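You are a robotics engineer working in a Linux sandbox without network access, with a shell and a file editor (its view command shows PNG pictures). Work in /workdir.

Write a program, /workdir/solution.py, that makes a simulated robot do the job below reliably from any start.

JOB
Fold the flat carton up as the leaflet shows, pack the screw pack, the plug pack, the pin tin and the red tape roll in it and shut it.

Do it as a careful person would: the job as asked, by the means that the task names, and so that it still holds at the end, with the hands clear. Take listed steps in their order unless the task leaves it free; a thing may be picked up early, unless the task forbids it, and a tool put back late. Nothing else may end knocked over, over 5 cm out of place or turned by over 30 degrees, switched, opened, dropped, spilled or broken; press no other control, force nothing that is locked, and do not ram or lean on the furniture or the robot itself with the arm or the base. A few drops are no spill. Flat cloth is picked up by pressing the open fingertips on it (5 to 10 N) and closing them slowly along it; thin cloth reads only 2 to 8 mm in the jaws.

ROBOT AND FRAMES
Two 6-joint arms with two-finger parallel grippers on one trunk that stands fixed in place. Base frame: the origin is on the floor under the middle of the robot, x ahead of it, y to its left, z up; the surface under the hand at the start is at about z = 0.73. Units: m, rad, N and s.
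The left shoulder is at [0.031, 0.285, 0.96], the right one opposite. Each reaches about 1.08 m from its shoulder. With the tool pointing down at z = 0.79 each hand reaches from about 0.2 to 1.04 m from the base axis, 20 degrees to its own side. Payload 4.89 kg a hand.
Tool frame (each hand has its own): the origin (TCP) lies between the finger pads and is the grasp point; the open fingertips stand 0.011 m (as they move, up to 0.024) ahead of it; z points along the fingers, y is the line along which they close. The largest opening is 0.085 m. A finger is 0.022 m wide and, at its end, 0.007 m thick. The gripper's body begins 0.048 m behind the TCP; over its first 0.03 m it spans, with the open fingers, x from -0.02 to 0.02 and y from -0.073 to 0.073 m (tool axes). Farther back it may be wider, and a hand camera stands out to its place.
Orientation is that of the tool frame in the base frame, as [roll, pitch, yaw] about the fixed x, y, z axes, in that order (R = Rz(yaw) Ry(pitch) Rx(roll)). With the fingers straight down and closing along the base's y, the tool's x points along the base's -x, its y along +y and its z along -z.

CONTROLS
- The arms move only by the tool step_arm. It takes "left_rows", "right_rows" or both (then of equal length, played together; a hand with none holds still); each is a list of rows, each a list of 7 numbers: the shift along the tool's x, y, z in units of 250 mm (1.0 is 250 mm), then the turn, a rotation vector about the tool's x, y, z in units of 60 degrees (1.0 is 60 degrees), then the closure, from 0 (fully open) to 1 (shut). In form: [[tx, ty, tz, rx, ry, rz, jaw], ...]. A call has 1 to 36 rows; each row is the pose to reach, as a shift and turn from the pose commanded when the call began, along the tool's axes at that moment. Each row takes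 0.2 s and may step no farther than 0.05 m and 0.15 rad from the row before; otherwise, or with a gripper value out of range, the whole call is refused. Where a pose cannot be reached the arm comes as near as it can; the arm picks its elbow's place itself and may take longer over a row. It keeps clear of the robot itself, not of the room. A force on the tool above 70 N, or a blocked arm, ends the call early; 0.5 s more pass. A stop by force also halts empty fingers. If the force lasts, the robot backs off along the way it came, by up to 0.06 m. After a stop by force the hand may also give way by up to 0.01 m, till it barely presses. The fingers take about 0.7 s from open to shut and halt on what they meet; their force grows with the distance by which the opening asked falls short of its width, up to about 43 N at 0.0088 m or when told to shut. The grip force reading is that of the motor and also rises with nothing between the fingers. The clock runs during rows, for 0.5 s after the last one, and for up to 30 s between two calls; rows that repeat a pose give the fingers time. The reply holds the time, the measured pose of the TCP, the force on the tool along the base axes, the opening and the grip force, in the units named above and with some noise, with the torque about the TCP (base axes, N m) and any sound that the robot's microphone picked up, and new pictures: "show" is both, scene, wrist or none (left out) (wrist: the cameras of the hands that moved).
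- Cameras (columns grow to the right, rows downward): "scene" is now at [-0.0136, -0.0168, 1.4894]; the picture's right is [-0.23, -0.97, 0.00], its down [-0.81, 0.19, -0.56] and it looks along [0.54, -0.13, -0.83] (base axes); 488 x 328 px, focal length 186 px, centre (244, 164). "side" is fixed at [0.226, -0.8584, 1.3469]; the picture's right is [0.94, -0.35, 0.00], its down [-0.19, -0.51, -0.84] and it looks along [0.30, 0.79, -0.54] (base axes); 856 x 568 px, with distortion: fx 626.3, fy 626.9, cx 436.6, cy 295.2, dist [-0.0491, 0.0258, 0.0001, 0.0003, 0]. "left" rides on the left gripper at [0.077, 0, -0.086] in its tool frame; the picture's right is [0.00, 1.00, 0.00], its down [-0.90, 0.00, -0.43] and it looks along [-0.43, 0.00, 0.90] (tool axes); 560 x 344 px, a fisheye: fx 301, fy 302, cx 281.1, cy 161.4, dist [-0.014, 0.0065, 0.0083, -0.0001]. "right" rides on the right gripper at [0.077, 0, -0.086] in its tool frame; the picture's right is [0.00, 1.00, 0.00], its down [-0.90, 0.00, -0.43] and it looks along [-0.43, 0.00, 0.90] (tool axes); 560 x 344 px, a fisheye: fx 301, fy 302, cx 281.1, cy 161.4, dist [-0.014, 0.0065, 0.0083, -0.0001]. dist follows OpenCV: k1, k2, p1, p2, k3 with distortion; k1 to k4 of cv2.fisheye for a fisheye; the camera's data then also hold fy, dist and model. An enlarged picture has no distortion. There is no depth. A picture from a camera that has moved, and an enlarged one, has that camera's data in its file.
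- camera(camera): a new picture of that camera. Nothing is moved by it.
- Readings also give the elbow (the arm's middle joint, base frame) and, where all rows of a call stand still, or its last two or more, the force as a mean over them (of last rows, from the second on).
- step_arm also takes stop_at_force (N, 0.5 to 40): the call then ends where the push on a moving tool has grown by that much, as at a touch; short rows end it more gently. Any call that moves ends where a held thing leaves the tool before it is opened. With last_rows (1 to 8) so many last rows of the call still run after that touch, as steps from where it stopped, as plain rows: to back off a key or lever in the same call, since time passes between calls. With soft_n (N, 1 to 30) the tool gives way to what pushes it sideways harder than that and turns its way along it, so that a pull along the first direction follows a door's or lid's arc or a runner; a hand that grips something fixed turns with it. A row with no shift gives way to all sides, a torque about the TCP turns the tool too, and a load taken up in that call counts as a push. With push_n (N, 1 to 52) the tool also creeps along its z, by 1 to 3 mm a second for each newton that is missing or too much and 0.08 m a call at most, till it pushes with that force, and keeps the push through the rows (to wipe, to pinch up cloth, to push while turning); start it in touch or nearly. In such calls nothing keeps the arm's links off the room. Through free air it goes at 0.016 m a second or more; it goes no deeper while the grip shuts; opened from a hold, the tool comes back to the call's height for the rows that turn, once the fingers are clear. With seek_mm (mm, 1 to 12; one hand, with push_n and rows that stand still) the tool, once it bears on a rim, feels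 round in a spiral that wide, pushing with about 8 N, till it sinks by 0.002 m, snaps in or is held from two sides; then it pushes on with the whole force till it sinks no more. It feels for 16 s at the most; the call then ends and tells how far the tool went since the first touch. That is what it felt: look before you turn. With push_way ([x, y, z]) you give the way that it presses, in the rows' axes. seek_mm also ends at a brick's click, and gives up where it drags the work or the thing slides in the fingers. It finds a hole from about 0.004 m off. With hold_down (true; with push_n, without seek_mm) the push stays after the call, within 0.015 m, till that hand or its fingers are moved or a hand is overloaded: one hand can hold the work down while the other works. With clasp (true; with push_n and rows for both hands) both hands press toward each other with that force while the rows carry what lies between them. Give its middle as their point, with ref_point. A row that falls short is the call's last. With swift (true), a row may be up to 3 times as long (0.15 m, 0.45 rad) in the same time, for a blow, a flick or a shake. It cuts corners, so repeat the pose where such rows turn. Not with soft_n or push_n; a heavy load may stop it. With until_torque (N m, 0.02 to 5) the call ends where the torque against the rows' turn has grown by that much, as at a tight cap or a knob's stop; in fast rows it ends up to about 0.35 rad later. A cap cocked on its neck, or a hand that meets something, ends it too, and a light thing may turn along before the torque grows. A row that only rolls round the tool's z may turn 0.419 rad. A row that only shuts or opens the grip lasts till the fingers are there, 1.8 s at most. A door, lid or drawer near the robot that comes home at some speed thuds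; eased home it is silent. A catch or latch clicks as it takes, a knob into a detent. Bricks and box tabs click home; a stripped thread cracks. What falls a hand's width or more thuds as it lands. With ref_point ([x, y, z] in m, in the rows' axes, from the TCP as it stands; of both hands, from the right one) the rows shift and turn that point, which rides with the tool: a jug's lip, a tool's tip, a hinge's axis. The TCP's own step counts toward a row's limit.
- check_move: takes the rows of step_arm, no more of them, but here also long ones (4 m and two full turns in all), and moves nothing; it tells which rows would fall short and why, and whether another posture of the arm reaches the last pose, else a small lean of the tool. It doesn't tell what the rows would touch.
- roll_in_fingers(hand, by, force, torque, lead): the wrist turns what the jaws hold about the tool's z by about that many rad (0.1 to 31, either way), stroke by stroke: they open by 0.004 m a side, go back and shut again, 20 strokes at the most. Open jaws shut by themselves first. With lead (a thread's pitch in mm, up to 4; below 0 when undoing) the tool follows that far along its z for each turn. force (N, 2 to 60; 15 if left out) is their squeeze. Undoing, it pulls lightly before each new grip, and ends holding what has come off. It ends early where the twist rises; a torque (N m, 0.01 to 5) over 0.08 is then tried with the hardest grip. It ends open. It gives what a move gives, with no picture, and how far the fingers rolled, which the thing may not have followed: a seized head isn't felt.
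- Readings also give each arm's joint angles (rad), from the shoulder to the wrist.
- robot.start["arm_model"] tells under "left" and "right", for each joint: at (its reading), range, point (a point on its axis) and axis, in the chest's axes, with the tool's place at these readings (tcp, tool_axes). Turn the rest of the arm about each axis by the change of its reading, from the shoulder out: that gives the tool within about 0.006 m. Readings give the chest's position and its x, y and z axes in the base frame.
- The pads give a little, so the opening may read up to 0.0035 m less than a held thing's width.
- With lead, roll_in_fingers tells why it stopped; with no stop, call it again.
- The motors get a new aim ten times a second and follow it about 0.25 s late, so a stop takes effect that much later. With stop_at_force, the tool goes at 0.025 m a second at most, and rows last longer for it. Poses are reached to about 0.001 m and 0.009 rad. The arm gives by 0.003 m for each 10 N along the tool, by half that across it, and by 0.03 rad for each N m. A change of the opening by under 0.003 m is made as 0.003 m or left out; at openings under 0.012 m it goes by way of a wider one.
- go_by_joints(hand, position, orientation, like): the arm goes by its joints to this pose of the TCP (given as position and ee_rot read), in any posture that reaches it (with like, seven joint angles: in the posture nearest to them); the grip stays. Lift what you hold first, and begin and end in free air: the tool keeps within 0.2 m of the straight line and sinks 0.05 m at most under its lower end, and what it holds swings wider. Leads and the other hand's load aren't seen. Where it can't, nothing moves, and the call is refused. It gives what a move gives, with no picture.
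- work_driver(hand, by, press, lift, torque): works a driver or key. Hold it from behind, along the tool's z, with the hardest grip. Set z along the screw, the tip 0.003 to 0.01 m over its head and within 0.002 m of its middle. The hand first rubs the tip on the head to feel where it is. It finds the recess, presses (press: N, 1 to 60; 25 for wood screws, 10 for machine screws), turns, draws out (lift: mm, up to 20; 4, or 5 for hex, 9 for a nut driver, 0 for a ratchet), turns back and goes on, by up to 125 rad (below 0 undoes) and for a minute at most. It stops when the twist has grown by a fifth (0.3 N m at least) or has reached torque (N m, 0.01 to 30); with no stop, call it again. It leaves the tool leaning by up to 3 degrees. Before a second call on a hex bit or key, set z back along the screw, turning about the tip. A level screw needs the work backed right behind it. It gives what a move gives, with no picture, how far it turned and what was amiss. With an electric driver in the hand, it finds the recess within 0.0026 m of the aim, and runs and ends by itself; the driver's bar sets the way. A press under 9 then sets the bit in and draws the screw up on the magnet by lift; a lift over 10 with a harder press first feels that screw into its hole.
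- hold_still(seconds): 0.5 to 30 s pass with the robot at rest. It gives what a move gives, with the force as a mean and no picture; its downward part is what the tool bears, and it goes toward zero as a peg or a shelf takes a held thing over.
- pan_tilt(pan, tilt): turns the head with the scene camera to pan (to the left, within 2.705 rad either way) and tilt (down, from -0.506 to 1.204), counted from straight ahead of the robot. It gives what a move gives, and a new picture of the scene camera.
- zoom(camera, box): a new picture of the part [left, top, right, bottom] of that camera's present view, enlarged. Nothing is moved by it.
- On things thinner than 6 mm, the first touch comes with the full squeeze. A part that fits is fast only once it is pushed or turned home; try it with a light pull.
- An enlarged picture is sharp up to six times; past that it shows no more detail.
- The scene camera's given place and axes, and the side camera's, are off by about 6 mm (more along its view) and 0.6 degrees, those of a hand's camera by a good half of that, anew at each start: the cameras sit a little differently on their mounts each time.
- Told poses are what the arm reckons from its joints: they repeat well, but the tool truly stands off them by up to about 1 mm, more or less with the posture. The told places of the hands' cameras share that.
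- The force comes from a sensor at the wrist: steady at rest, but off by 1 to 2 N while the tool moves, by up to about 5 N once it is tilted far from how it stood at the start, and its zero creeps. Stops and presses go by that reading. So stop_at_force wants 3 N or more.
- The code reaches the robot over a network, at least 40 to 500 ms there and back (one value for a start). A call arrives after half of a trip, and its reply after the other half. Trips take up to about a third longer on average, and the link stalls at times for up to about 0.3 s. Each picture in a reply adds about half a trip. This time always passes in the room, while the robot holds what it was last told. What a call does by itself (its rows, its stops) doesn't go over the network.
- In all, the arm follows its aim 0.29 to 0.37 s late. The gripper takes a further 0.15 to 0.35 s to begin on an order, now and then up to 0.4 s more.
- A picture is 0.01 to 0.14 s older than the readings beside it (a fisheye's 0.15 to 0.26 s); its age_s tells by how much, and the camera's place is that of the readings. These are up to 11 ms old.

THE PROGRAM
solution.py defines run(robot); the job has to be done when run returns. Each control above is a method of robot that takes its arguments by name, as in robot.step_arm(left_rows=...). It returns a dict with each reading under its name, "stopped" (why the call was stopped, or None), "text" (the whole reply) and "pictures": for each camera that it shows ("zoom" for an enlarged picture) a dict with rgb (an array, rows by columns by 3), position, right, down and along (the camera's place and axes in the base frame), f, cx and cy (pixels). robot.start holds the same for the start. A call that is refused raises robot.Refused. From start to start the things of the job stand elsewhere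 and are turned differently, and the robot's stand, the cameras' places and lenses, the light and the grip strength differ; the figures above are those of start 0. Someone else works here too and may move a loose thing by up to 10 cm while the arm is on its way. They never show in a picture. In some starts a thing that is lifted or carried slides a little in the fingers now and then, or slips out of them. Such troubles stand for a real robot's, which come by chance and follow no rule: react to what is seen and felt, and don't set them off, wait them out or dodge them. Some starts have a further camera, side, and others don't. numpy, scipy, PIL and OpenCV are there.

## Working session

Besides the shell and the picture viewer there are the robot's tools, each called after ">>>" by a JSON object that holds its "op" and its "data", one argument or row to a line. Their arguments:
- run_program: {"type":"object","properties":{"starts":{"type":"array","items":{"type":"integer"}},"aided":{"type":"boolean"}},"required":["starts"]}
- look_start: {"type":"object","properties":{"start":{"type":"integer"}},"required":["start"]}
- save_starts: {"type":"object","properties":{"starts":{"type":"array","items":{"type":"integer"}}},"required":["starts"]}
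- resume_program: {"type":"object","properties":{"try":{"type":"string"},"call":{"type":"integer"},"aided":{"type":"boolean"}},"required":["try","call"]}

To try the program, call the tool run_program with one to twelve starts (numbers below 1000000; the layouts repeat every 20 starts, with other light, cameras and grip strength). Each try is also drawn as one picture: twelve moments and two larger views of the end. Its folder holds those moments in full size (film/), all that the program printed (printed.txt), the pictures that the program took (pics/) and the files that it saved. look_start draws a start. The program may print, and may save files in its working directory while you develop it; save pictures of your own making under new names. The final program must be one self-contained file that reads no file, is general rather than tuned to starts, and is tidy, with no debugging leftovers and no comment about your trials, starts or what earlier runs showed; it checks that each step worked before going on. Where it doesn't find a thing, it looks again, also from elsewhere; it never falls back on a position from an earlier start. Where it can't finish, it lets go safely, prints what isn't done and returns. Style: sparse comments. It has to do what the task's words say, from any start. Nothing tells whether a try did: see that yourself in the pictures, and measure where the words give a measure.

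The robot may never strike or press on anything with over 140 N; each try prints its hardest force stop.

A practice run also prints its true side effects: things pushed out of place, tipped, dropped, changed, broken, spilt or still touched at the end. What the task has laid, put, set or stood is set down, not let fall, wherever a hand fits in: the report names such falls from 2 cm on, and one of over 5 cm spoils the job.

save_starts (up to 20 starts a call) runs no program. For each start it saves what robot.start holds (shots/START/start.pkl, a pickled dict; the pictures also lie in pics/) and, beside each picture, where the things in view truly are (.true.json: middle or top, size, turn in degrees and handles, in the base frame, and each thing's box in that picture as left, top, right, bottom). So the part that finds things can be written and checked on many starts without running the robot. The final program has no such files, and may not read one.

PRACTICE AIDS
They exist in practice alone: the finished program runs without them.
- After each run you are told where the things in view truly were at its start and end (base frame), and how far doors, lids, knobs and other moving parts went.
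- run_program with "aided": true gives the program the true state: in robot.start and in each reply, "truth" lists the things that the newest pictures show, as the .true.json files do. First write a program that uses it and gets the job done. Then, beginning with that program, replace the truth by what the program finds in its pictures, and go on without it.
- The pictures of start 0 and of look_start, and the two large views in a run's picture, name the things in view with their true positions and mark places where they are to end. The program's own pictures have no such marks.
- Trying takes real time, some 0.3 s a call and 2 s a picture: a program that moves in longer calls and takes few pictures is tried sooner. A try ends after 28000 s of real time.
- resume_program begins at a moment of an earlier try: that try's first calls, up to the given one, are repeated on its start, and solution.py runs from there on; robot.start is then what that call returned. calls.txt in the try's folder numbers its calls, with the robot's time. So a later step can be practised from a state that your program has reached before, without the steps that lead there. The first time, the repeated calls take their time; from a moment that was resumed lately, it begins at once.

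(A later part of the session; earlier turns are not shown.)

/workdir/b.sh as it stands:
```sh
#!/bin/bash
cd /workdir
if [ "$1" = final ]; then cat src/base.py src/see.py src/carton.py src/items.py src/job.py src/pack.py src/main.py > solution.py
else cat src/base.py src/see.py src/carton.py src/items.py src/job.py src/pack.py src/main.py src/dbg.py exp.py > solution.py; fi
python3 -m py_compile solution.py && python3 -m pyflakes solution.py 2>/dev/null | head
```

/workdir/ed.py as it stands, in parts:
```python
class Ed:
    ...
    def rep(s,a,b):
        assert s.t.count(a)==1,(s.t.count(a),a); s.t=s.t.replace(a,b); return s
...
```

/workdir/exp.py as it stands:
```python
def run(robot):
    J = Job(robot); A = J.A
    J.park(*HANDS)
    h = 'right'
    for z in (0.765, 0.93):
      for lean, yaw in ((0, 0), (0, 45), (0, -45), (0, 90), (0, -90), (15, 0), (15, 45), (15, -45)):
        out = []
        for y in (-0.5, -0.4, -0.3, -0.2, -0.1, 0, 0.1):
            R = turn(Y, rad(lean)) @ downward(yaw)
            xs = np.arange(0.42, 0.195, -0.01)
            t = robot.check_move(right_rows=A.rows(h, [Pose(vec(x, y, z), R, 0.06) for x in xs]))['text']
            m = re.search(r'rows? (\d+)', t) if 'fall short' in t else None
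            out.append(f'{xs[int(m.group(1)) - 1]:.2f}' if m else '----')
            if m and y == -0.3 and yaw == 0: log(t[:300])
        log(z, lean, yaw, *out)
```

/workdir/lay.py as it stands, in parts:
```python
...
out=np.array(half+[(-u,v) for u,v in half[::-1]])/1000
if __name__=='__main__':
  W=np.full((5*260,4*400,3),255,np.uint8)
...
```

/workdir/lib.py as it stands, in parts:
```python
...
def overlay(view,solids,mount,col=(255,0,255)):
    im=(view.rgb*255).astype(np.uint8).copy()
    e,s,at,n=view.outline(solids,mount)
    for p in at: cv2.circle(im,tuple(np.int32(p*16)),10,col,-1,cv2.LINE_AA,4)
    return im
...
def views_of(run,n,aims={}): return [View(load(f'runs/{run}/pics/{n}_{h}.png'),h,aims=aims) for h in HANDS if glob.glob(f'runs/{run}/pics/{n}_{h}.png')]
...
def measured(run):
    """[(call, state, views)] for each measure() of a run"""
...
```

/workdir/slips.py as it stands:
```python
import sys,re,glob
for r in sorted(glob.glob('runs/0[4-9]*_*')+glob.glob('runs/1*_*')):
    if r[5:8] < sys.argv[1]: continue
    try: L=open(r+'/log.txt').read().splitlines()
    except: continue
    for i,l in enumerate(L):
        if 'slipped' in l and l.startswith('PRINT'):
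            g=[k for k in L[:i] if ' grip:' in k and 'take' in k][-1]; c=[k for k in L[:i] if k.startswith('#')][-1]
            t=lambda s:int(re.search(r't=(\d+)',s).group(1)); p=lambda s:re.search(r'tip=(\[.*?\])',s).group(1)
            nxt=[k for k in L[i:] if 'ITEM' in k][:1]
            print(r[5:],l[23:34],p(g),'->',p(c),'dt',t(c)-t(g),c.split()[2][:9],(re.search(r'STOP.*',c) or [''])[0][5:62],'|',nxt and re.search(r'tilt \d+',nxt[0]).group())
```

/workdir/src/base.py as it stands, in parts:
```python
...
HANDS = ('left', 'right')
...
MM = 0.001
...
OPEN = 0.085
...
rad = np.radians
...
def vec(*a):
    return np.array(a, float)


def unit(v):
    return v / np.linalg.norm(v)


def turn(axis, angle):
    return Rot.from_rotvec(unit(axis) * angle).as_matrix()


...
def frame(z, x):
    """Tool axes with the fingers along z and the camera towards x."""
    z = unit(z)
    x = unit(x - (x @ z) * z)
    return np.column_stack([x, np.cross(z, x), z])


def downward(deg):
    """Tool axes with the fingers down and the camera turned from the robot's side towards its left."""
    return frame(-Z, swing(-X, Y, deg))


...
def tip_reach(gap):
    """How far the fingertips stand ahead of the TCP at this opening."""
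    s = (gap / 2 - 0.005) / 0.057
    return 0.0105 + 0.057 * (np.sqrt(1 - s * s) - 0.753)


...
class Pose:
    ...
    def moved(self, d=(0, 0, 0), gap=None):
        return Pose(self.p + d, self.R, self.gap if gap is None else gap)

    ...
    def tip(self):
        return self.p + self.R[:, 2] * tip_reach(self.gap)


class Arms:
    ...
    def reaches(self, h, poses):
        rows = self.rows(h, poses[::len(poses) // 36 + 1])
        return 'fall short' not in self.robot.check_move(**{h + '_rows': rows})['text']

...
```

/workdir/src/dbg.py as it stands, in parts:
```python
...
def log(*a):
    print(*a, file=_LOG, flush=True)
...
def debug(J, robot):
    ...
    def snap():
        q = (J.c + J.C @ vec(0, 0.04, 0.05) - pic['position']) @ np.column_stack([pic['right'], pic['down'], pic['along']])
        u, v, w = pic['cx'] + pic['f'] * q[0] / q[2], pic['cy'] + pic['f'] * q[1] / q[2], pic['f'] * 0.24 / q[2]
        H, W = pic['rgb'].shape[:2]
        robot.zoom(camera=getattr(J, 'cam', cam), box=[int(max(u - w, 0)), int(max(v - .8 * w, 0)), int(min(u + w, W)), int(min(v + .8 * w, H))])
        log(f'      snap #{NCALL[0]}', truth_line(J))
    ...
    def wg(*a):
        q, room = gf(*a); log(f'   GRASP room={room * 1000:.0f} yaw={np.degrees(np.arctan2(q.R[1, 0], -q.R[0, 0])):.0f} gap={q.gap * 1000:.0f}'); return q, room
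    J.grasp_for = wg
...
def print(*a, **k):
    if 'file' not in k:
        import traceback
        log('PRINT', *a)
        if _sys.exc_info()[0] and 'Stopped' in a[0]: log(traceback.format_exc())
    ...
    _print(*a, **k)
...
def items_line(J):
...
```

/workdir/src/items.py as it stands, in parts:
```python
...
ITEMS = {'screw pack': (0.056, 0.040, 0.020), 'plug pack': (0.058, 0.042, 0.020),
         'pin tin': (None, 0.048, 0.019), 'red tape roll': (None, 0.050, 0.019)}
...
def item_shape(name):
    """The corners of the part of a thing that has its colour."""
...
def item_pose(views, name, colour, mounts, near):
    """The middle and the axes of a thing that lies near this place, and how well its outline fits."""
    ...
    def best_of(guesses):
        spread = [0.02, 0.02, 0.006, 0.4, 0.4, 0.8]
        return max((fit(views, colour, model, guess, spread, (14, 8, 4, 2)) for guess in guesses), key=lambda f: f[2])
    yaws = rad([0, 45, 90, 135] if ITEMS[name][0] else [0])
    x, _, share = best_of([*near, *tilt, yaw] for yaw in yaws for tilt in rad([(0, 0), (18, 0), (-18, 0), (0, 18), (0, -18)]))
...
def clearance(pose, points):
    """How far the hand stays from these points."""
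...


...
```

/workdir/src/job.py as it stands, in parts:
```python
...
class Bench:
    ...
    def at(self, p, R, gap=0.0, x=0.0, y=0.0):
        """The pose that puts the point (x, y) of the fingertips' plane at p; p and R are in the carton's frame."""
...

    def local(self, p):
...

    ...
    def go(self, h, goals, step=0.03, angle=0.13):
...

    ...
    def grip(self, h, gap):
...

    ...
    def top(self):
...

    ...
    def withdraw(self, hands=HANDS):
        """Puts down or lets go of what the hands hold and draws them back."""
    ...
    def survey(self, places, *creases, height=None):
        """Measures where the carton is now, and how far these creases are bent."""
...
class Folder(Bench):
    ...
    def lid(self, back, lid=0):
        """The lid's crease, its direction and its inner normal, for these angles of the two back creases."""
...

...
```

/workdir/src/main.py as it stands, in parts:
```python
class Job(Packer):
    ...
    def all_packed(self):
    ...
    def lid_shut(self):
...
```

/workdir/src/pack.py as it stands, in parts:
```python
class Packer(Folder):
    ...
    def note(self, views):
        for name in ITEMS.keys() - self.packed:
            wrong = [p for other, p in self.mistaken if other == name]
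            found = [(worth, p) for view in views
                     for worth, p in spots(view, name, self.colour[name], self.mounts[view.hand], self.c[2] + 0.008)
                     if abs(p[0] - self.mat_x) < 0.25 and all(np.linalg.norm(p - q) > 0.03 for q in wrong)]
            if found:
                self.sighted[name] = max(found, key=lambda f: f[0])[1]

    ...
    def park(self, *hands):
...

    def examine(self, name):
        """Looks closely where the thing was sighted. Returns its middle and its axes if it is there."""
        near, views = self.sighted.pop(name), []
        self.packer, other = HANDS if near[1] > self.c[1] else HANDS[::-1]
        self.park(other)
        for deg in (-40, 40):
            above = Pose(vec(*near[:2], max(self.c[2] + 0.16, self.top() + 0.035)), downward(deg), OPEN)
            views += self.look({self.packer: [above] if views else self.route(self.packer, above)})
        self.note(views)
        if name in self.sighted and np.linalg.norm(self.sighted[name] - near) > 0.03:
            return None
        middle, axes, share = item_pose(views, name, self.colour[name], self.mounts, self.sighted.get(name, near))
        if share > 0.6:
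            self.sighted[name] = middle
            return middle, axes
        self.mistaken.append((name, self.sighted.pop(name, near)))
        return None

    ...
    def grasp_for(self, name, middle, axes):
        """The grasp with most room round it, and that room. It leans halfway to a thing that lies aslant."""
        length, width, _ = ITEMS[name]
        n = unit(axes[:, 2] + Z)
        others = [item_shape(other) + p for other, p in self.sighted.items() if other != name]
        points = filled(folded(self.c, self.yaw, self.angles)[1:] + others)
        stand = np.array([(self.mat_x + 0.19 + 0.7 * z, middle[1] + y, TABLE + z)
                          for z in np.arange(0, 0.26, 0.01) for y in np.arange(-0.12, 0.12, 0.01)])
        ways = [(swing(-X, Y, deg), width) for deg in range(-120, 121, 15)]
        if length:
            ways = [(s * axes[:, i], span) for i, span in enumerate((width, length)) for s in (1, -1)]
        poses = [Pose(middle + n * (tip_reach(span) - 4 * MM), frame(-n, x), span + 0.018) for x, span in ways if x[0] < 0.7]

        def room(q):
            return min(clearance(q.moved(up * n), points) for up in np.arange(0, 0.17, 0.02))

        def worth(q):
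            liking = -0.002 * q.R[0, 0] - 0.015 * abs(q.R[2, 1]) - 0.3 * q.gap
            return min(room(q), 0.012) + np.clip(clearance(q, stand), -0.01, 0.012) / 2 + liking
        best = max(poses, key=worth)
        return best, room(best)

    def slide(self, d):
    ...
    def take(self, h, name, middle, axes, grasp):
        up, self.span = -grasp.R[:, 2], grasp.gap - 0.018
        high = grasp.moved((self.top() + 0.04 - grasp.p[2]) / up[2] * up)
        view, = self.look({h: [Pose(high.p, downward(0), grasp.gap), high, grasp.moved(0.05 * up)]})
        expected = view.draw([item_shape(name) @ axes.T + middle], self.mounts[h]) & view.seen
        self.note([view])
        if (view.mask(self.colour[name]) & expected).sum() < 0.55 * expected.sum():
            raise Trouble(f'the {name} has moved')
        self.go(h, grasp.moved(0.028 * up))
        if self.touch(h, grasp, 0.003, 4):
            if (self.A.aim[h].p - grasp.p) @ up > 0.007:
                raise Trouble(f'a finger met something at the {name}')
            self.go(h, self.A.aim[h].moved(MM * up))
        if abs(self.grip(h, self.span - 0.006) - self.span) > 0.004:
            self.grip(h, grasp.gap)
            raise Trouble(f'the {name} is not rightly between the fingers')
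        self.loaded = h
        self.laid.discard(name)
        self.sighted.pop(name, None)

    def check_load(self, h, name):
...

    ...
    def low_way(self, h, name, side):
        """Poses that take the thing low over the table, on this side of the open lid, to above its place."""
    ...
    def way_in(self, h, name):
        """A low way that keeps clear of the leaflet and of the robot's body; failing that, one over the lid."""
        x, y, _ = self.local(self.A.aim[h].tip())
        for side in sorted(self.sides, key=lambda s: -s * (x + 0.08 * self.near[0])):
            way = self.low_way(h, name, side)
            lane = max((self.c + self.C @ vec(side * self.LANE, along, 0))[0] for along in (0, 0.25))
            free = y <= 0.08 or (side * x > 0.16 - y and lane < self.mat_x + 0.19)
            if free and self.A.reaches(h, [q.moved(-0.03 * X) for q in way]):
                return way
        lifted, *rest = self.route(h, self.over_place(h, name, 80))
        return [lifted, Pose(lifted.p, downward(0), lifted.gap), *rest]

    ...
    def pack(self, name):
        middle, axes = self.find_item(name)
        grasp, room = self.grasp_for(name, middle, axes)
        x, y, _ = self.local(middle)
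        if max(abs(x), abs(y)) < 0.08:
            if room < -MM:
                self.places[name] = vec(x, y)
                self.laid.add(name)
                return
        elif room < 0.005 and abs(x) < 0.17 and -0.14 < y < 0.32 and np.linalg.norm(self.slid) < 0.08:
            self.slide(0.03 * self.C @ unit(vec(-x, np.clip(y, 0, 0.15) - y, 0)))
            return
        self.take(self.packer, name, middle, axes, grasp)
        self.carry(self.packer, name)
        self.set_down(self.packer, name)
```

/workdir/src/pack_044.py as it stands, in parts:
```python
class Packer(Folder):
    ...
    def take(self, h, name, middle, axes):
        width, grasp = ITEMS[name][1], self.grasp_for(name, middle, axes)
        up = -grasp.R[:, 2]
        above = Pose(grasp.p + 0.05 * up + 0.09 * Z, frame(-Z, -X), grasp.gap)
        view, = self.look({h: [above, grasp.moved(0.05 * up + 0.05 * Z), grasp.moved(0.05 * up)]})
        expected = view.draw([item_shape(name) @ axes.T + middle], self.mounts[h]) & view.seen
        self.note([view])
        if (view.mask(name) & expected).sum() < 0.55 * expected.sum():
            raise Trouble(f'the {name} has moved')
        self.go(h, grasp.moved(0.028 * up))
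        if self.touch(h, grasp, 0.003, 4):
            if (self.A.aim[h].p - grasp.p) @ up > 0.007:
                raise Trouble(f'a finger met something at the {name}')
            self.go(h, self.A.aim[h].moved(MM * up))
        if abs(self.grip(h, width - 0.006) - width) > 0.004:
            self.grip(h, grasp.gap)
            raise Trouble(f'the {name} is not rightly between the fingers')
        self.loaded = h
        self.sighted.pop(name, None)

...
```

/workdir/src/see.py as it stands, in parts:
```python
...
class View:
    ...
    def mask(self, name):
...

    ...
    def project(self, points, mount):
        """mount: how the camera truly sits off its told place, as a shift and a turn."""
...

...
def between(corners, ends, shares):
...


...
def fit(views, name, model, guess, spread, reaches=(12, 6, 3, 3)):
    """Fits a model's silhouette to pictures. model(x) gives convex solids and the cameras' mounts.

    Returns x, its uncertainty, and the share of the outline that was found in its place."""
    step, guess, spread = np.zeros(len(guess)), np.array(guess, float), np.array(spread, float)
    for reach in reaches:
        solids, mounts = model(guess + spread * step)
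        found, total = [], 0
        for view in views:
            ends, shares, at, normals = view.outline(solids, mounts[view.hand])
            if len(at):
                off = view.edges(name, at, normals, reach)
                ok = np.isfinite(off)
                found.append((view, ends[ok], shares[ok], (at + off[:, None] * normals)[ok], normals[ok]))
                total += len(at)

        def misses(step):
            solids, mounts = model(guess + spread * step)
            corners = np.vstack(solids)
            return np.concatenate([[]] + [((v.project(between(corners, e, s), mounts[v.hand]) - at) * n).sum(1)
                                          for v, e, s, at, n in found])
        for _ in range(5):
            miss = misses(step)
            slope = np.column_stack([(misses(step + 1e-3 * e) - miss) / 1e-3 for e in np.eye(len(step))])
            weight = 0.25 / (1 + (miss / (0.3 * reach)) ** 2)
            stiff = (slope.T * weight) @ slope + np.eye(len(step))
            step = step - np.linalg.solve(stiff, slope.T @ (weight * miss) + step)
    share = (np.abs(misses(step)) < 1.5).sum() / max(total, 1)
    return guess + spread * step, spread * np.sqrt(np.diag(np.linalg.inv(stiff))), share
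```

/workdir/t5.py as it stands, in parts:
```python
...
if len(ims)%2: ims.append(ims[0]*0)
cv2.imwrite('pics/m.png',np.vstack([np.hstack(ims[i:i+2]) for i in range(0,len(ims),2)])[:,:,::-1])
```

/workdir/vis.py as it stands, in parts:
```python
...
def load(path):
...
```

```bash
cd /workdir && cat lib.py; grep -h "ITEM" runs/05[1-6]*/log.txt | awk '{print}' | python3 -c "
import sys,re
rows=[]
for l in sys.stdin:
    m=re.search(r'ITEM (.*?) (left|right) .*tilt (\d+) share \S+ \(array\(\[(.*?)\]\), (\d+)\)',l)
    if m: rows.append((m.group(1),int(m.group(3)),int(m.group(5)),[float(x) for x in m.group(4).split(',')]))
import numpy as np
for n in ('screw pack','plug pack','pin tin','red tape roll'):
    r=[x for x in rows if x[0]==n and abs(x[3][0])<50]
    print(n,len(r),'tilt est/true',' '.join(f'{a[1]}/{a[2]}' for a in r)); print('   dz',' '.join(f'{a[3][2]:.0f}' for a in r)); print('   dxy',' '.join(f'{np.hypot(*a[3][:2]):.0f}' for a in r))
"
```

```text
import json, numpy as np, cv2, time
from vis import load, mont
from lay import truths
for _f in ('base','see','carton','items'): exec(open(f'/workdir/src/{_f}.py').read())
def true_pose(T):
    P={'flat carton':(0,0),'lid flap':(0,297),'inner wall':(0,-160),'lid':(0,204),'front wall':(0,-104),'back wall':(0,104.5),'wall top':(0,-132.5)}
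    a=np.array([T[k]['centre'][:2] for k in P if k in T]); v=np.array([P[k][1] for k in P if k in T])/1000
    d=np.polyfit(v,a,1)[0]; yaw=np.arctan2(d[1],d[0])-np.pi/2
    return np.array(T['flat carton']['centre'][:2]), yaw
def overlay(view,solids,mount,col=(255,0,255)):
    im=(view.rgb*255).astype(np.uint8).copy()
    e,s,at,n=view.outline(solids,mount)
    for p in at: cv2.circle(im,tuple(np.int32(p*16)),10,col,-1,cv2.LINE_AA,4)
    return im
import pickle, glob
def surveys(run):
    """[(call, state, views)]"""
    S=pickle.load(open(f'runs/{run}/states.pkl','rb')); out=[]
    nums=sorted({f.split('/')[-1][:3] for h in HANDS for f in glob.glob(f'runs/{run}/pics/*_{h}.png')})[4:]
    return S,nums
def views_of(run,n,aims={}): return [View(load(f'runs/{run}/pics/{n}_{h}.png'),h,aims=aims) for h in HANDS if glob.glob(f'runs/{run}/pics/{n}_{h}.png')]
_View=View
def View(pic,h,gap=0.085,aims={}):
    axes=np.column_stack([[0,1,0],unit(vec(-0.902,0,-0.4315)),unit(vec(-0.4315,0,0.902))])
    R=np.column_stack([pic['right'],pic['down'],pic['along']])@axes.T
    return _View(pic,h,{h:Pose(pic['position']-R@vec(.077,0,-.086),R,gap)}|{k:Pose(*a) for k,a in aims.items()},BRINK[0])
AIMS={}; BRINK=[np.inf]
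def measured(run):
    """[(call, state, views)] for each measure() of a run"""
    S=pickle.load(open(f'runs/{run}/states.pkl','rb'))
    nums=sorted({int(f.split('/')[-1][:3]) for h in HANDS for f in glob.glob(f'runs/{run}/pics/*_{h}.png')})
    L=open(f'runs/{run}/log.txt').read().splitlines()
    looks=[int(l.split()[0][1:]) for l in L if l.startswith('#') and ' look:' in l]
    pic=dict(zip(looks,nums[1:]))
    BRINK[0]=np.inf; BRINK[0]=find_flat(views_of(run,'%03d'%pic[1]),{h:np.zeros(6) for h in HANDS},0.743)[2]-0.14 if 1 in pic else S[min(S)][0]['mat_x']-0.14
    AIMS.update({c:S[c][1] for c in S})
    return {c:(S[c][0],'%03d'%pic[c]) for c in S if c in pic}, pic
screw pack 23 tilt est/true 2/0 2/0 16/15 2/0 3/0 22/21 18/20 2/0 5/0 7/0 10/0 1/0 2/0 16/15 20/20 17/17 2/0 4/0 3/0 16/15 5/0 2/0 11/0
   dz -1 0 2 -1 -1 3 0 -1 -2 0 -1 1 2 1 -0 2 -0 1 -0 1 -1 0 4
   dxy 2 0 1 1 1 1 0 1 1 1 0 1 1 0 0 2 1 1 1 0 1 1 2
plug pack 25 tilt est/true 15/0 13/0 15/0 19/15 16/14 13/14 12/0 4/0 24/20 4/0 6/0 7/0 11/0 4/0 14/0 20/0 22/20 7/0 15/13 22/0 14/0 3/0 22/20 20/0 13/180
   dz -6 -4 -6 -2 -2 -3 -4 -2 -1 -4 -3 -3 -3 -2 -1 -3 -0 -3 -2 -6 -4 -4 -0 -6 -5
   dxy 4 2 3 1 1 1 1 1 0 1 1 1 2 0 1 2 1 1 0 2 2 1 1 2 1
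pin tin 25 tilt est/true 2/0 6/0 1/0 5/0 2/0 4/0 10/0 1/0 19/19 14/18 5/0 23/23 18/16 6/0 20/18 25/24 9/0 4/0 5/0 2/0 3/0 19/19 25/24 19/19 1/0
   dz -1 -1 -1 -3 -1 0 1 1 -1 -0 -1 1 -0 -2 -0 0 -0 -0 -1 -1 -1 -1 -0 0 -2
   dxy 1 0 1 1 0 1 1 1 1 2 1 2 1 2 1 1 1 1 1 1 1 1 1 1 1
red tape roll 36 tilt est/true 5/0 5/0 7/0 9/0 4/0 4/0 6/0 7/0 9/0 8/0 9/0 10/0 10/0 17/0 9/0 6/0 8/0 7/0 8/0 17/0 7/0 8/0 17/0 7/0 9/0 6/0 8/0 7/0 18/0 7/0 7/0 3/0 18/0 18/0 8/0 8/0
   dz -0 -0 -0 -3 0 0 -1 0 0 0 -0 -0 -0 -1 -1 -0 -0 -1 -1 -0 -1 -1 -1 -1 -1 -1 -1 -1 0 -1 -0 -2 -1 -0 -1 -1
   dxy 1 1 1 1 1 1 1 1 2 2 2 2 2 2 2 1 2 1 2 2 1 1 2 2 1 1 1 1 0 1 1 0 2 1 2 1
```

```bash
cd /workdir && cat > t10.py <<'EOF'
"""t10.py RUN... : refit all examined items offline; prints errors; overlay of the worst -> pics/m.png"""
import sys,re,pickle,glob
from lib import *
import lib
def cases(run):
    L=open(f'runs/{run}/log.txt').read().splitlines()
    try: M,pic=measured(run)
    except Exception as e: return
    S=pickle.load(open(f'runs/{run}/states.pkl','rb')); st=S[max(S)][0]
    ex=[]
    for l in L:
        if l.startswith('#') and ' look:' in l and 'examine' in l: ex.append(int(l.split()[0][1:]))
        m=re.search(r'ITEM (.*?) (left|right) \[(.*?)\] tilt (\d+) share \S+ \(array\(\[(.*?)\]\), (\d+)\)',l)
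        if m and len(ex)>1:
            est=np.array(m.group(3).split(),float); true=est+np.array(m.group(5).split(','),float)/1000
            if np.linalg.norm(true-est)<0.03:
                yield m.group(1),[v for c in ex[-2:] for v in views_of(run,'%03d'%pic[c])],st['mounts'],true,int(m.group(6))
if __name__=='__main__':
    allc=[(r,)+c for r in sys.argv[1:] for c in cases(r)]
    pickle.dump([(r,n,[(v.hand,v.p,v.R,v.rgb,v.seen,v.card) for v in vs],m,t,ti) for r,n,vs,m,t,ti in allc],open('/tmp/cases.pkl','wb'))
    print(len(allc))
EOF
python3 t10.py $(ls runs | grep -E "^05[135]_") && cat > t11.py <<'EOF'
import sys,pickle
from lib import *
import lib
def loadc():
    for r,n,vs,m,t,ti in pickle.load(open('/tmp/cases.pkl','rb')):
        V=[]
        for hand,p,R,rgb,seen,card in vs:
            v=object.__new__(lib._View); v.hand,v.p,v.R,v.rgb,v.seen,v.card=hand,p,R,rgb,seen,card; v.hsv=cv2.cvtColor(rgb,cv2.COLOR_RGB2HSV); V.append(v)
        yield r,n,V,m,t,ti
def crop(v,name,mid,ax,m,t):
    im=overlay(v,[item_shape(name)@ax.T+mid],m[v.hand]); u=np.int32(v.project(t,m[v.hand]))
    k=(v.mask(name)*255).astype(np.uint8)[...,None].repeat(3,2)
    f=lambda a:cv2.resize(cv2.getRectSubPix(a,(110,110),(float(u[0]),float(u[1]))),(165,165))
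    return np.hstack([f(im),f(k)])
if __name__=='__main__':
    ims=[]
    for r,n,V,m,t,ti in loadc():
        if n!=sys.argv[1]: continue
        mid,ax,sh=item_pose(V,n,n,m,vec(t[0]+.003,t[1]-.003,0.7515)); tl=np.degrees(np.arccos(ax[2,2]))
        print(r,np.round((t-mid)*1000),f'{tl:.0f}/{ti} {sh:.2f}')
        ims.append((abs(tl-ti),np.hstack([crop(v,n,mid,ax,m,t) for v in V])))
    ims=[i for _,i in sorted(ims,key=lambda a:-a[0])][:6]
    cv2.imwrite('pics/m.png',np.vstack([np.hstack(ims[i:i+2]) for i in (0,2,4)])[...,::-1])
EOF
python3 t11.py "plug pack"
```

```text
100
051_start11 [ 3.  1. -6.] 15/0 0.90
051_start19 [ 1.  1. -3.] 12/0 0.94
051_start3 [ 2.  0. -6.] 15/0 0.88
051_start6 [-1.  0. -0.] 20/15 0.92
051_start8 [ 1.  1. -2.] 16/14 0.95
051_start8 [ 1.  0. -3.] 12/14 0.90
053_start100 [ 1.  1. -5.] 16/0 0.96
053_start112 [-0. -1. -0.] 24/20 0.96
053_start113 [ 0.  1. -4.] 4/0 0.95
053_start113 [ 0.  0. -3.] 6/0 1.00
053_start113 [-0.  1. -3.] 7/0 0.99
053_start114 [ 1. -1. -3.] 10/0 0.82
053_start115 [ 1. -0. -2.] 4/0 1.00
053_start116 [-1.  1. -3.] 8/0 0.85
053_start117 [ 1. -1. -3.] 20/0 0.88
053_start118 [-1.  0. -0.] 22/20 0.97
055_start100 [ 2.  1. -4.] 7/0 0.99
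055_start101 [ 0.  1. -1.] 15/13 0.95
055_start102 [ 2. -1. -6.] 22/0 0.90
055_start109 [ 2.  1. -5.] 13/0 0.87
055_start113 [ 1.  1. -4.] 3/0 0.99
055_start118 [-0.  0. -0.] 22/20 0.99
```

View /workdir/pics/m.png

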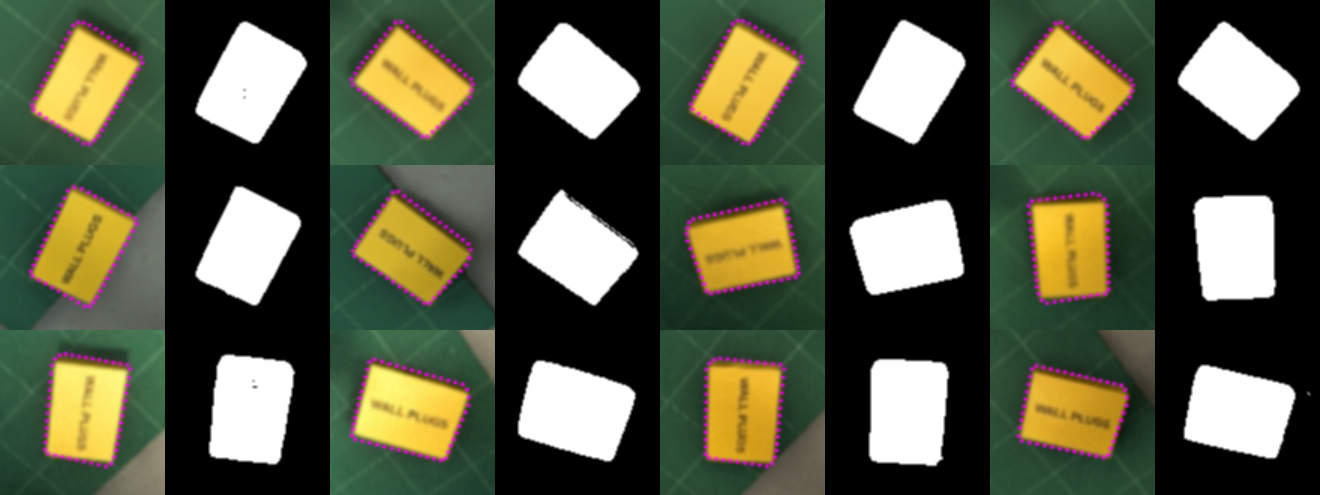

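```bash
cd /workdir && cat > t12.py <<'EOF'
from t11 import *
from multiprocessing import Pool
C=list(loadc())
def pose(views,name,mounts,near,sz,st,grow):
    shape=item_shape(name); shape=shape+grow*np.sign(shape)*(1,1,0)*(name=='plug pack')
    def axes(x): return Rot.from_rotvec([x[3], x[4], 0]).as_matrix() @ turn(Z, x[5])
    def model(x): return [shape @ axes(x).T + x[:3]], mounts
    yaws = rad([0, 45, 90, 135] if ITEMS[name][0] else [0])
    fs=[fit(views,name,model,[*near,*tilt,yaw],[.02,.02,sz,st,st,.8],(14,8,4,2)) for yaw in yaws for tilt in rad([(0, 0), (18, 0), (-18, 0), (0, 18), (0, -18)])]
    x,_,s=max(fs,key=lambda f:f[2]-PEN*np.hypot(*f[0][3:5]))
    return x[:3],axes(x),s
def job(a):
    global PEN
    i,(sz,st,g,PEN)=a; r,n,V,m,t,ti=C[i]
    mid,ax,s=pose(V,n,m,vec(t[0]+.003,t[1]-.003,.7515),sz,st,g)
    return n,(t-mid)[2]*1000,np.hypot(*(t-mid)[:2])*1000,np.degrees(np.arccos(ax[2,2]))-ti,s
with Pool(8) as P:
  for v in ((.006,.4,0,0),(.006,.4,0,.2),(.003,.3,0,.2),(.003,.3,.0005,.2),(.002,.15,0,.2)):
    R=P.map(job,[(i,v) for i in range(len(C))]); o=str(v)
    for n in ITEMS:
        a=np.array([r[1:] for r in R if r[0]==n]); o+=f' | {n[:3]} dz{abs(a[:,0]).max():.0f} xy{a[:,1].max():.0f} t{a[:,2].min():.0f}..{a[:,2].max():.0f} s{a[:,3].min():.2f}'
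    print(o,flush=True)
EOF
nproc; OMP_NUM_THREADS=1 timeout 560 python3 t12.py
```

```text
2
(0.006, 0.4, 0, 0) | scr dz2 xy2 t-5..10 s0.91 | plu dz6 xy4 t-2..22 s0.82 | pin dz4 xy2 t-3..11 s0.92 | red dz4 xy3 t4..24 s0.96
(0.006, 0.4, 0, 0.2) | scr dz2 xy2 t-5..7 s0.91 | plu dz6 xy4 t-2..15 s0.82 | pin dz4 xy2 t-4..11 s0.92 | red dz3 xy3 t4..11 s0.94
(0.003, 0.3, 0, 0.2) | scr dz8 xy2 t-8..7 s0.76 | plu dz4 xy3 t-3..20 s0.81 | pin dz8 xy3 t-3..14 s0.80 | red dz3 xy3 t2..10 s0.95
(0.003, 0.3, 0.0005, 0.2) | scr dz8 xy2 t-8..7 s0.76 | plu dz4 xy3 t0..13 s0.92 | pin dz8 xy3 t-3..14 s0.80 | red dz3 xy3 t2..10 s0.95
(0.002, 0.15, 0, 0.2) | scr dz11 xy2 t-3..25 s0.78 | plu dz4 xy3 t-6..20 s0.67 | pin dz11 xy4 t-5..15 s0.72 | red dz2 xy3 t2..8 s0.95
```

```bash
cd /workdir && python3 - <<'EOF'
from ed import Ed
with Ed('src/see.py') as e:
    e.rep("share = (np.abs(misses(step)) < 1.5).sum() / max(total, 1)","share = (np.abs(misses(step)) < 1.5).sum() / max(total, 25 * len(views))")
with Ed('src/items.py') as e:
    e.rep("""        return max((fit(views, colour, model, guess, spread, (14, 8, 4, 2)) for guess in guesses), key=lambda f: f[2])
""","""        fits = [fit(views, colour, model, guess, spread, (14, 8, 4, 2)) for guess in guesses]
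        return max(fits, key=lambda f: f[2] - 0.2 * np.hypot(*f[0][3:5]))
""")
with Ed('src/pack.py') as e:
    e.rep("if abs(p[0] - self.mat_x) < 0.25 and all(","if -0.18 < p[0] - self.mat_x < 0.27 and all(")
    e.rep("""            above = Pose(vec(*near[:2], max(self.c[2] + 0.16, self.top() + 0.035)), downward(deg), OPEN)
""","""            z = max(self.c[2] + 0.16, self.top() + 0.035)
            above = Pose(vec(max(near[0], 0.28), near[1], z), downward(deg), OPEN)
""")
    e.rep('''        """The grasp with most room round it, and that room. It leans halfway to a thing that lies aslant."""
        length, width, _ = ITEMS[name]
        n = unit(axes[:, 2] + Z)
''','''        """The grasp with most room round it, the thing's width between the fingers, and that room.

        It leans halfway to a thing that lies aslant, and away from a shoulder that is too near."""
        length, width, _ = ITEMS[name]
        lean = np.clip(4 * (0.35 - middle[0]), 0, 0.3) * (abs(middle[1]) > 0.22)
        n = unit(unit(axes[:, 2] * np.sign(axes[2, 2]) + Z) + lean * X)
''')
    e.rep("""        poses = [Pose(middle + n * (tip_reach(span) - 4 * MM), frame(-n, x), span + 0.018) for x, span in ways if x[0] < 0.7]
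""","")
    e.rep("""        best = max(poses, key=worth)
        return best, room(best)
""","""        for spare, depth in ((0.018, 0.004), (0.011, -0.001)):
            spans = {Pose(middle + n * (tip_reach(span) - depth), frame(-n, x), span + spare): span
                     for x, span in ways if x[0] < 0.7}
            best = max(spans, key=worth)
            if room(best) > 0.003:
                break
        return best, spans[best], room(best)
""")
    e.rep("        up, self.span = -grasp.R[:, 2], grasp.gap - 0.018\n","        up = -grasp.R[:, 2]\n")
    e.rep("grasp, room = self.grasp_for(name, middle, axes)","grasp, self.span, room = self.grasp_for(name, middle, axes)")
    e.rep("elif room < 0.005 and","elif room < 0.002 and")
    e.between('''        """A low way that keeps clear of the leaflet''',"        lifted, *rest",'''        """A low way that stays over the table and short of the leaflet; failing that, one over the lid."""
        def margin(side):
            lane = [(self.c + self.C @ vec(side * self.LANE, along, 0))[0] - self.mat_x for along in (0, 0.25)]
            return min(0.2 - max(lane), min(lane) + 0.15)
        x, y, _ = self.local(self.A.aim[h].tip())
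        for side in sorted(self.sides, key=margin, reverse=True):
            way = self.low_way(h, name, side)
            free = y <= 0.08 or (side * x > 0.16 - y and margin(side) > -0.01)
            if free and self.A.reaches(h, [q.moved(-0.02 * X) for q in way]):
                return way
''')
with Ed('src/dbg.py') as e:
    e.rep("q, room = gf(*a);","q, span, room = gf(*a);"); e.rep("return q, room","return q, span, room")
EOF
sed -n '/def way_in/,/def carry/p' src/pack.py; cat ed.py
```

```text
    def way_in(self, h, name):
        """A low way that stays over the table and short of the leaflet; failing that, one over the lid."""
        def margin(side):
            lane = [(self.c + self.C @ vec(side * self.LANE, along, 0))[0] - self.mat_x for along in (0, 0.25)]
            return min(0.2 - max(lane), min(lane) + 0.15)
        x, y, _ = self.local(self.A.aim[h].tip())
        for side in sorted(self.sides, key=margin, reverse=True):
            way = self.low_way(h, name, side)
            free = y <= 0.08 or (side * x > 0.16 - y and margin(side) > -0.01)
            if free and self.A.reaches(h, [q.moved(-0.02 * X) for q in way]):
                return way
        lifted, *rest = self.route(h, self.over_place(h, name, 80))
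        return [lifted, Pose(lifted.p, downward(0), lifted.gap), *rest]

    def carry(self, h, name):
class Ed:
    def __init__(s,path): s.path=path; s.t=open(path).read()
    def rep(s,a,b):
        assert s.t.count(a)==1,(s.t.count(a),a); s.t=s.t.replace(a,b); return s
    def between(s,a,b,new):
        i=s.t.index(a); j=s.t.index(b,i) if b else len(s.t); s.t=s.t[:i]+new+s.t[j:]; return s
    def __enter__(s): return s
    def __exit__(s,*a):
        if a[0] is None: open(s.path,'w').write(s.t)
```

```bash
cd /workdir && cat > body_drop.txt <<'EOF'
J.laid = set()
drops = DROPS
carry = J.carry
def c(h, name):
    carry(h, name)
    if name in drops:
        p = drops.pop(name)
        q = J.A.aim[h]
        if p: J.go(h, [q.moved(0.03 * Z), J.at(vec(*p) * MM, J.C.T @ q.R, q.gap)])
        J.grip(h, J.span + 0.015); J.grip(h, J.span - 0.006); J.snap()
        log('DROPPED', name, items_line(J))
        J.check_load(h, name)
J.carry = c
try:
    J.note(J.survey({J.front: -0.1, J.back: 0.28}))
    J.all_packed(); J.snap(); J.lid_shut()
except Trouble as e:
    print('Stopped', e)
J.withdraw(); J.park(*HANDS)
EOF
sed "s/DROPS/{'screw pack': None, 'plug pack': (20, -70, 75), 'pin tin': (-90, 30, 80), 'red tape roll': (40, 95, 100)}/" body_drop.txt | python3 res.py 055_start102 167; bash b.sh
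```

```text
t 472 pic 206
['166 469.8 s step_arm\n', '167 472.3 s step_arm\n', '168 476.8 s step_arm\n']
```

>>> {"op": "resume_program", "data": {
  "try": "055_start102",
  "call": 167,
  "aided": true
}}

```text
start 102: the program ran to its end; ended at 814 s after 91 calls; force stops 0; side effects: fx screws was dropped, not set down; screw pack was let fall 7 cm into its place; plug pack was let fall 3 cm into its place; picture: runs/058_start102/film.png
truly, at the start (base frame, m): flat carton middle [0.423, -0.034, 0.743], turned -14.0 degrees; screw pack middle [0.49, 0.412, 0.752], turned 10.0 degrees; flat carton inside top [0.424, -0.033, 0.745], turned -14.0 degrees; plug pack middle [0.37, 0.332, 0.752], turned 11.0 degrees; pin tin middle [0.424, -0.284, 0.751], turned -162.0 degrees; red tape roll middle [0.579, -0.179, 0.751], turned 10.0 degrees; flat carton right front ear middle [0.505, -0.164, 0.743], turned to -0.0 degrees (shut 90.0, open 0.0); flat carton right side middle [0.531, -0.062, 0.743], turned to 0.0 degrees (shut 90.0, open 0.0); flat carton front wall middle [0.397, -0.135, 0.743], turned to -0.0 degrees (shut 90.0, open 0.0); flat carton wall top middle [0.39, -0.163, 0.743], turned to -0.0 degrees (shut 90.0, open 0.0); flat carton inner wall middle [0.383, -0.19, 0.743], turned to 0.0 degrees (shut 90.0, open 0.0); flat carton right back ear middle [0.557, 0.038, 0.743], turned to 0.0 degrees (shut 90.0, open 0.0); flat carton board middle [0.451, 0.017, 0.736], turned -89.0 degrees; flat carton lid flap middle [0.498, 0.254, 0.743], turned to 0.0 degrees (shut 90.0, open 0.0); flat carton left front ear middle [0.289, -0.108, 0.743], turned to -0.0 degrees (shut 90.0, open 0.0); flat carton back wall middle [0.449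, 0.067, 0.743], turned to -0.0 degrees (shut 90.0, open 0.0)
truly, at the end (base frame, m): flat carton middle [0.424, -0.033, 0.743], turned -14.0 degrees; screw pack middle [0.381, -0.052, 0.755], turned -104.0 degrees; flat carton inside top [0.424, -0.031, 0.745], turned -14.0 degrees; plug pack middle [0.43, -0.095, 0.774], turned 80.0 degrees; pin tin middle [0.51, -0.291, 0.751], turned -163.0 degrees; red tape roll middle [0.579, -0.179, 0.751], turned 10.0 degrees; flat carton lid flap middle [0.483, 0.198, 0.88], turned to 53.2 degrees (shut 90.0, open 0.0); flat carton left lid wing middle [0.39, 0.153, 0.83], turned to 98.2 degrees (shut 90.0, open 0.0); flat carton lid middle [0.469, 0.143, 0.813], turned to 10.3 degrees (shut 90.0, open 0.0); flat carton right lid wing middle [0.543, 0.114, 0.83], turned to 98.7 degrees (shut 90.0, open 0.0); flat carton wall top middle [0.405, -0.107, 0.793], turned to 90.8 degrees (shut 90.0, open 0.0); flat carton right front ear middle [0.46, -0.121, 0.768], turned to 89.6 degrees (shut 90.0, open 0.0); flat carton back wall middle [0.449, 0.065, 0.755], turned to 28.2 degrees (shut 90.0, open 0.0); flat carton left back ear middle [0.386, 0.053, 0.768], turned to 93.3 degrees (shut 90.0, open 0.0); flat carton front wall middle [0.404, -0.11, 0.769], turned to 89.4 degrees (shut 90.0, open 0.0); flat carton inner wall middle [0.406, -0.103, 0.769], turned to 88.4 degrees (shut 90.0, open 0.0)
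truly, parts that move: flat carton right front ear turns from 90 (shut) to 0 (open) degrees: -0 at the start, -0 to 89.6 on the way, 89.6 at the end; flat carton right side turns from 90 (shut) to 0 (open) degrees: 0 at the start, 0 to 91.1 on the way, 91.1 at the end; flat carton front wall turns from 90 (shut) to 0 (open) degrees: -0 at the start, -0 to 89.4 on the way, 89.4 at the end; flat carton wall top turns from 90 (shut) to 0 (open) degrees: -0 at the start, -0 to 90.8 on the way, 90.8 at the end; flat carton inner wall turns from 90 (shut) to 0 (open) degrees: 0 at the start, 0 to 88.4 on the way, 88.4 at the end; flat carton right back ear turns from 90 (shut) to 0 (open) degrees: 0 at the start, 0 to 94.7 on the way, 94.7 at the end; flat carton lid flap turns from 90 (shut) to 0 (open) degrees: 0 at the start, 0 to 53.2 on the way, 53.2 at the end; flat carton left front ear turns from 90 (shut) to 0 (open) degrees: -0 at the start, -0 to 89.6 on the way, 89.6 at the end
Trying again: the screw pack slipped
Trying again: the plug pack slipped
Trying again: the plug pack has moved
Trying again: the plug pack has moved
Trying again: the plug pack has moved
Trying again: the plug pack has moved
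Trying again: the plug pack has moved
Trying again: the plug pack has moved
Trying again: the plug pack has moved
Stopped it did not work in several tries
```

```bash
cd /workdir && grep -h "DROPPED\|ITEM\|GRASP\|PRINT\|out of reach\|END\|slide:" runs/058_start102/log.txt | uniq | cut -c1-170 | head -50
```

```text
   ITEM screw pack left [0.49  0.411 0.751] tilt 1 share 0.40 (array([0.4, 0.9, 0.7]), 0)
   GRASP room=82 yaw=-10 gap=58
DROPPED screw pack scre=[-36, -29, 12],0 plug=[-141, 339, 9],0 pin =[146, -230, 8],0 red =[185, -105, 8],0
PRINT Trying again: the screw pack slipped
   ITEM screw pack right [ 0.385 -0.053  0.751] tilt 13 share 0.14 (array([-2.4,  0.6,  4.4]), 0)
   GRASP room=1 yaw=-83 gap=51
   ITEM plug pack left [0.368 0.331 0.758] tilt 21 share 0.36 (array([ 1.7, -0.1, -6.2]), 0)
   GRASP room=31 yaw=-11 gap=60
DROPPED plug pack scre=[-38, -29, 12],0 plug=[20, -59, 31],90 pin =[145, -230, 8],0 red =[185, -105, 8],0
PRINT Trying again: the plug pack slipped
   ITEM plug pack right [ 0.434 -0.101  0.771] tilt 79 share 0.68 (array([-3.5,  5.9,  2.8]), 90)
   GRASP room=14 yaw=12 gap=76
PRINT Trying again: the plug pack has moved
   ITEM plug pack right [ 0.433 -0.098  0.773] tilt 92 share 0.68 (array([-2.8,  2.6,  0.7]), 90)
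   GRASP room=9 yaw=10 gap=76
PRINT Trying again: the plug pack has moved
   ITEM plug pack right [ 0.432 -0.101  0.771] tilt 78 share 0.71 (array([-2.4,  5.7,  2.8]), 90)
   GRASP room=15 yaw=12 gap=76
PRINT Trying again: the plug pack has moved
   ITEM plug pack right [ 0.433 -0.101  0.771] tilt 79 share 0.71 (array([-3. ,  5.9,  2.7]), 90)
   GRASP room=15 yaw=12 gap=76
PRINT Trying again: the plug pack has moved
   ITEM plug pack right [ 0.433 -0.098  0.773] tilt 88 share 0.67 (array([-3.2,  2.8,  1.3]), 90)
   GRASP room=9 yaw=10 gap=76
PRINT Trying again: the plug pack has moved
   ITEM plug pack right [ 0.433 -0.098  0.773] tilt 88 share 0.68 (array([-3.1,  2.8,  1. ]), 90)
   GRASP room=9 yaw=10 gap=76
PRINT Trying again: the plug pack has moved
   ITEM plug pack right [ 0.433 -0.101  0.772] tilt 78 share 0.70 (array([-3.1,  6. ,  2.5]), 90)
   GRASP room=15 yaw=12 gap=76
PRINT Trying again: the plug pack has moved
PRINT Stopped it did not work in several tries
END true-est=(-0.9,-0.3,0.0) fr=89 to=91 in=88 ba=28 li=10 fl=53 s+=91 fe+=90 be+=95 w+=99 s-=91 fe-=90 be-=93 w-=98 scre=[-38, -29, 12],0 plug=[20, -59, 31],90 pin =[145
```

```bash
cd /workdir && sed -n '17,42p' runs/058_start102/log.txt | cut -c1-150; python3 slips.py 05 2>/dev/null | tail -20
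```

```text
PRINT Trying again: the screw pack slipped
#181 t=520 withdraw:575<attempt:1203 | B tip=[-35.3, -28.1, 210.2] F=[0, 0, 0] gap=34.6
#182 t=524 look:580<look_over:601 | B tip=[-28.3, 0.1, 159.2] F=[0, 0, 0] gap=85.0
   SURVEY moved=(-0.7,-0.9,-0.1) share=0.89 w-=100 w+=102 be-=84 be+=87 ba=29 li=8 fl=55 || true-est=(0.1,0.3,0.2) fr=89 to=91 in=88 ba=28 li=10 fl=53
#183 t=529 park:1024<examine:1030 | B tip=[-64.8, 355.4, 255.8] F=[0, 0, 0] gap=85.0 ERR=2mm,0d
#184 t=532 look:580<examine:1034 | F tip=[-32.2, -30.1, 180.9] F=[1, 0, 0] gap=84.7
#185 t=536 look:580<examine:1034 | F tip=[-32.2, -30.1, 180.8] F=[1, 0, 0] gap=84.7
   ITEM screw pack right [ 0.385 -0.053  0.751] tilt 13 share 0.14 (array([-2.4,  0.6,  4.4]), 0)
   GRASP room=1 yaw=-83 gap=51
#186 t=543 look:580<take:1097 | F tip=[-38.6, -26.5, 59.7] F=[0, 0, 0] gap=50.9
#187 t=545 take:1102<pack:1190 | F tip=[-36.1, -27.0, 38.4] F=[1, 0, 0] gap=50.9
#188 t=548 touch:540<take:1103 | F tip=[-32.0, -27.5, 12.9] F=[0, 0, -1] gap=50.9 ERR=3mm,1d STOP stopped in row 10 (right hand): the force on the too
#189 t=549 take:1106<pack:1190 | F tip=[-33.1, -28.0, 14.3] F=[0, 0, 0] gap=50.9
#190 t=551 grip:549<take:1107 | F tip=[-33.0, -27.9, 12.7] F=[1, 0, 0] gap=40.7
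#191 t=554 carry:1157<c:1441 | F tip=[-37.7, -29.8, 81.4] F=[0, 0, 1] gap=40.7
#192 t=555 look:580<set_down:1164 | F tip=[-37.7, -29.8, 81.0] F=[0, 0, 1] gap=40.7
#193 t=558 set_down:1169<pack:1192 | F tip=[-37.5, -28.5, 69.0] F=[0, 0, 1] gap=40.7
#194 t=562 touch:540<set_down:1170 | F tip=[-37.1, -28.8, 15.0] F=[0, 0, 1] gap=40.3 ERR=12mm,0d STOP stopped in row 16 (right hand): the force on the
#195 t=564 grip:549<set_down:1173 | F tip=[-37.2, -28.8, 16.7] F=[1, 0, 0] gap=49.8
#196 t=565 set_down:1176<pack:1192 | F tip=[-37.4, -28.8, 116.2] F=[0, 0, 0] gap=49.8
#197 t=570 look:580<look_over:601 | F tip=[-30.3, 0.7, 158.2] F=[0, -1, 0] gap=82.8
   SURVEY moved=(1.1,0.8,0.1) share=0.99 w-=100 w+=102 be-=84 be+=87 ba=30 li=9 fl=55 || true-est=(-1.0,-0.5,0.0) fr=89 to=91 in=88 ba=28 li=10 fl=53 
#198 t=575 park:1024<examine:1030 | F tip=[109.9, -344.0, 255.6] F=[0, 0, 0] gap=82.8
#199 t=578 look:580<examine:1034 | B tip=[-144.0, 343.7, 181.9] F=[0, 0, -1] gap=85.0
#200 t=582 look:580<examine:1034 | B tip=[-142.6, 344.1, 182.7] F=[0, 0, 0] gap=85.0
   ITEM plug pack left [0.368 0.331 0.758] tilt 21 share 0.36 (array([ 1.7, -0.1, -6.2]), 0)
051_start8  plug pack  [-69.3, -389.6, 3.3] -> [-68.7, -389.2, 36.4] dt 3 carry:111 stopped in row 13 (left hand): the held thing left the to | tilt 13
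053_start113  plug pack  [-20.5, -293.8, 9.0] -> [10.9, -118.8, 78.8] dt 4 carry:111 stopped in row 20 (left hand): the held thing left the to | tilt 6
053_start113  plug pack  [6.0, -149.0, 7.9] -> [5.8, -148.7, 52.2] dt 2 carry:111 stopped in row 6 (left hand): the held thing left the too | tilt 7
053_start116  pin tin sl [-125.2, 424.3, -0.7] -> [-125.8, 423.9, 35.5] dt 3 carry:111 stopped in row 16 (right hand): the held thing left the t | tilt 18
053_start116  pin tin sl [-134.3, 435.0, -0.3] -> [-165.0, 382.5, 36.9] dt 5 carry:111 stopped in row 24 (right hand): the held thing left the t | tilt 6
055_start118  pin tin sl [-175.1, 338.3, 0.9] -> [-174.1, 338.6, 35.7] dt 2 carry:113 stopped in row 5 (right hand): the held thing left the to | tilt 19
056_start102  screw pack [-44.1, 445.4, 4.3] -> [-38.7, -29.2, 80.4] dt 18 grip:548<  | tilt 11
056_start102  plug pack  [-143.3, 341.1, 11.4] -> [22.0, -77.3, 75.3] dt 17 grip:548<  | tilt 13
056_start102  pin tin sl [145.2, -229.1, 6.3] -> [-89.8, 29.5, 78.8] dt 13 grip:548<  | tilt 47
058_start102  screw pack [-44.7, 446.4, 4.1] -> [-35.7, -28.6, 80.6] dt 18 grip:549<  | tilt 13
058_start102  plug pack  [-143.1, 340.7, 11.5] -> [19.6, -70.3, 72.4] dt 20 grip:549<  | tilt 79
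```

```bash
cd /workdir && python3 - <<'EOF'
from ed import Ed
with Ed('src/pack.py') as e:
    e.rep("""        n = unit(unit(axes[:, 2] * np.sign(axes[2, 2]) + Z) + lean * X)
""","""        ups = [unit(unit(s * axes[:, 2] + Z) + lean * X) for s in (1, -1) if s * axes[2, 2] > -0.3]
""")
    e.rep("return min(clearance(q.moved(up * n), points) for up in np.arange(0, 0.17, 0.02))","return min(clearance(q.moved(-back * q.R[:, 2]), points) for back in np.arange(0, 0.17, 0.02))")
    e.rep("for x, span in ways if x[0] < 0.7}","for n in ups for x, span in ways if frame(-n, x)[0, 0] < 0.7}")
    e.rep("""        if (view.mask(self.colour[name]) & expected).sum() < 0.55 * expected.sum():
""","""        hidden = np.abs(self.local(middle)[:2]).max() < 0.12
        if (view.mask(self.colour[name]) & expected).sum() < (0.15 if hidden else 0.55) * expected.sum():
""")
EOF
sed "s/DROPS/{'plug pack': (20, -70, 75), 'pin tin': (-90, 30, 80), 'red tape roll': (40, 95, 100)}/" body_drop.txt | python3 res.py 055_start102 167; bash b.sh
```

```text
t 472 pic 206
['166 469.8 s step_arm\n', '167 472.3 s step_arm\n', '168 476.8 s step_arm\n']
```

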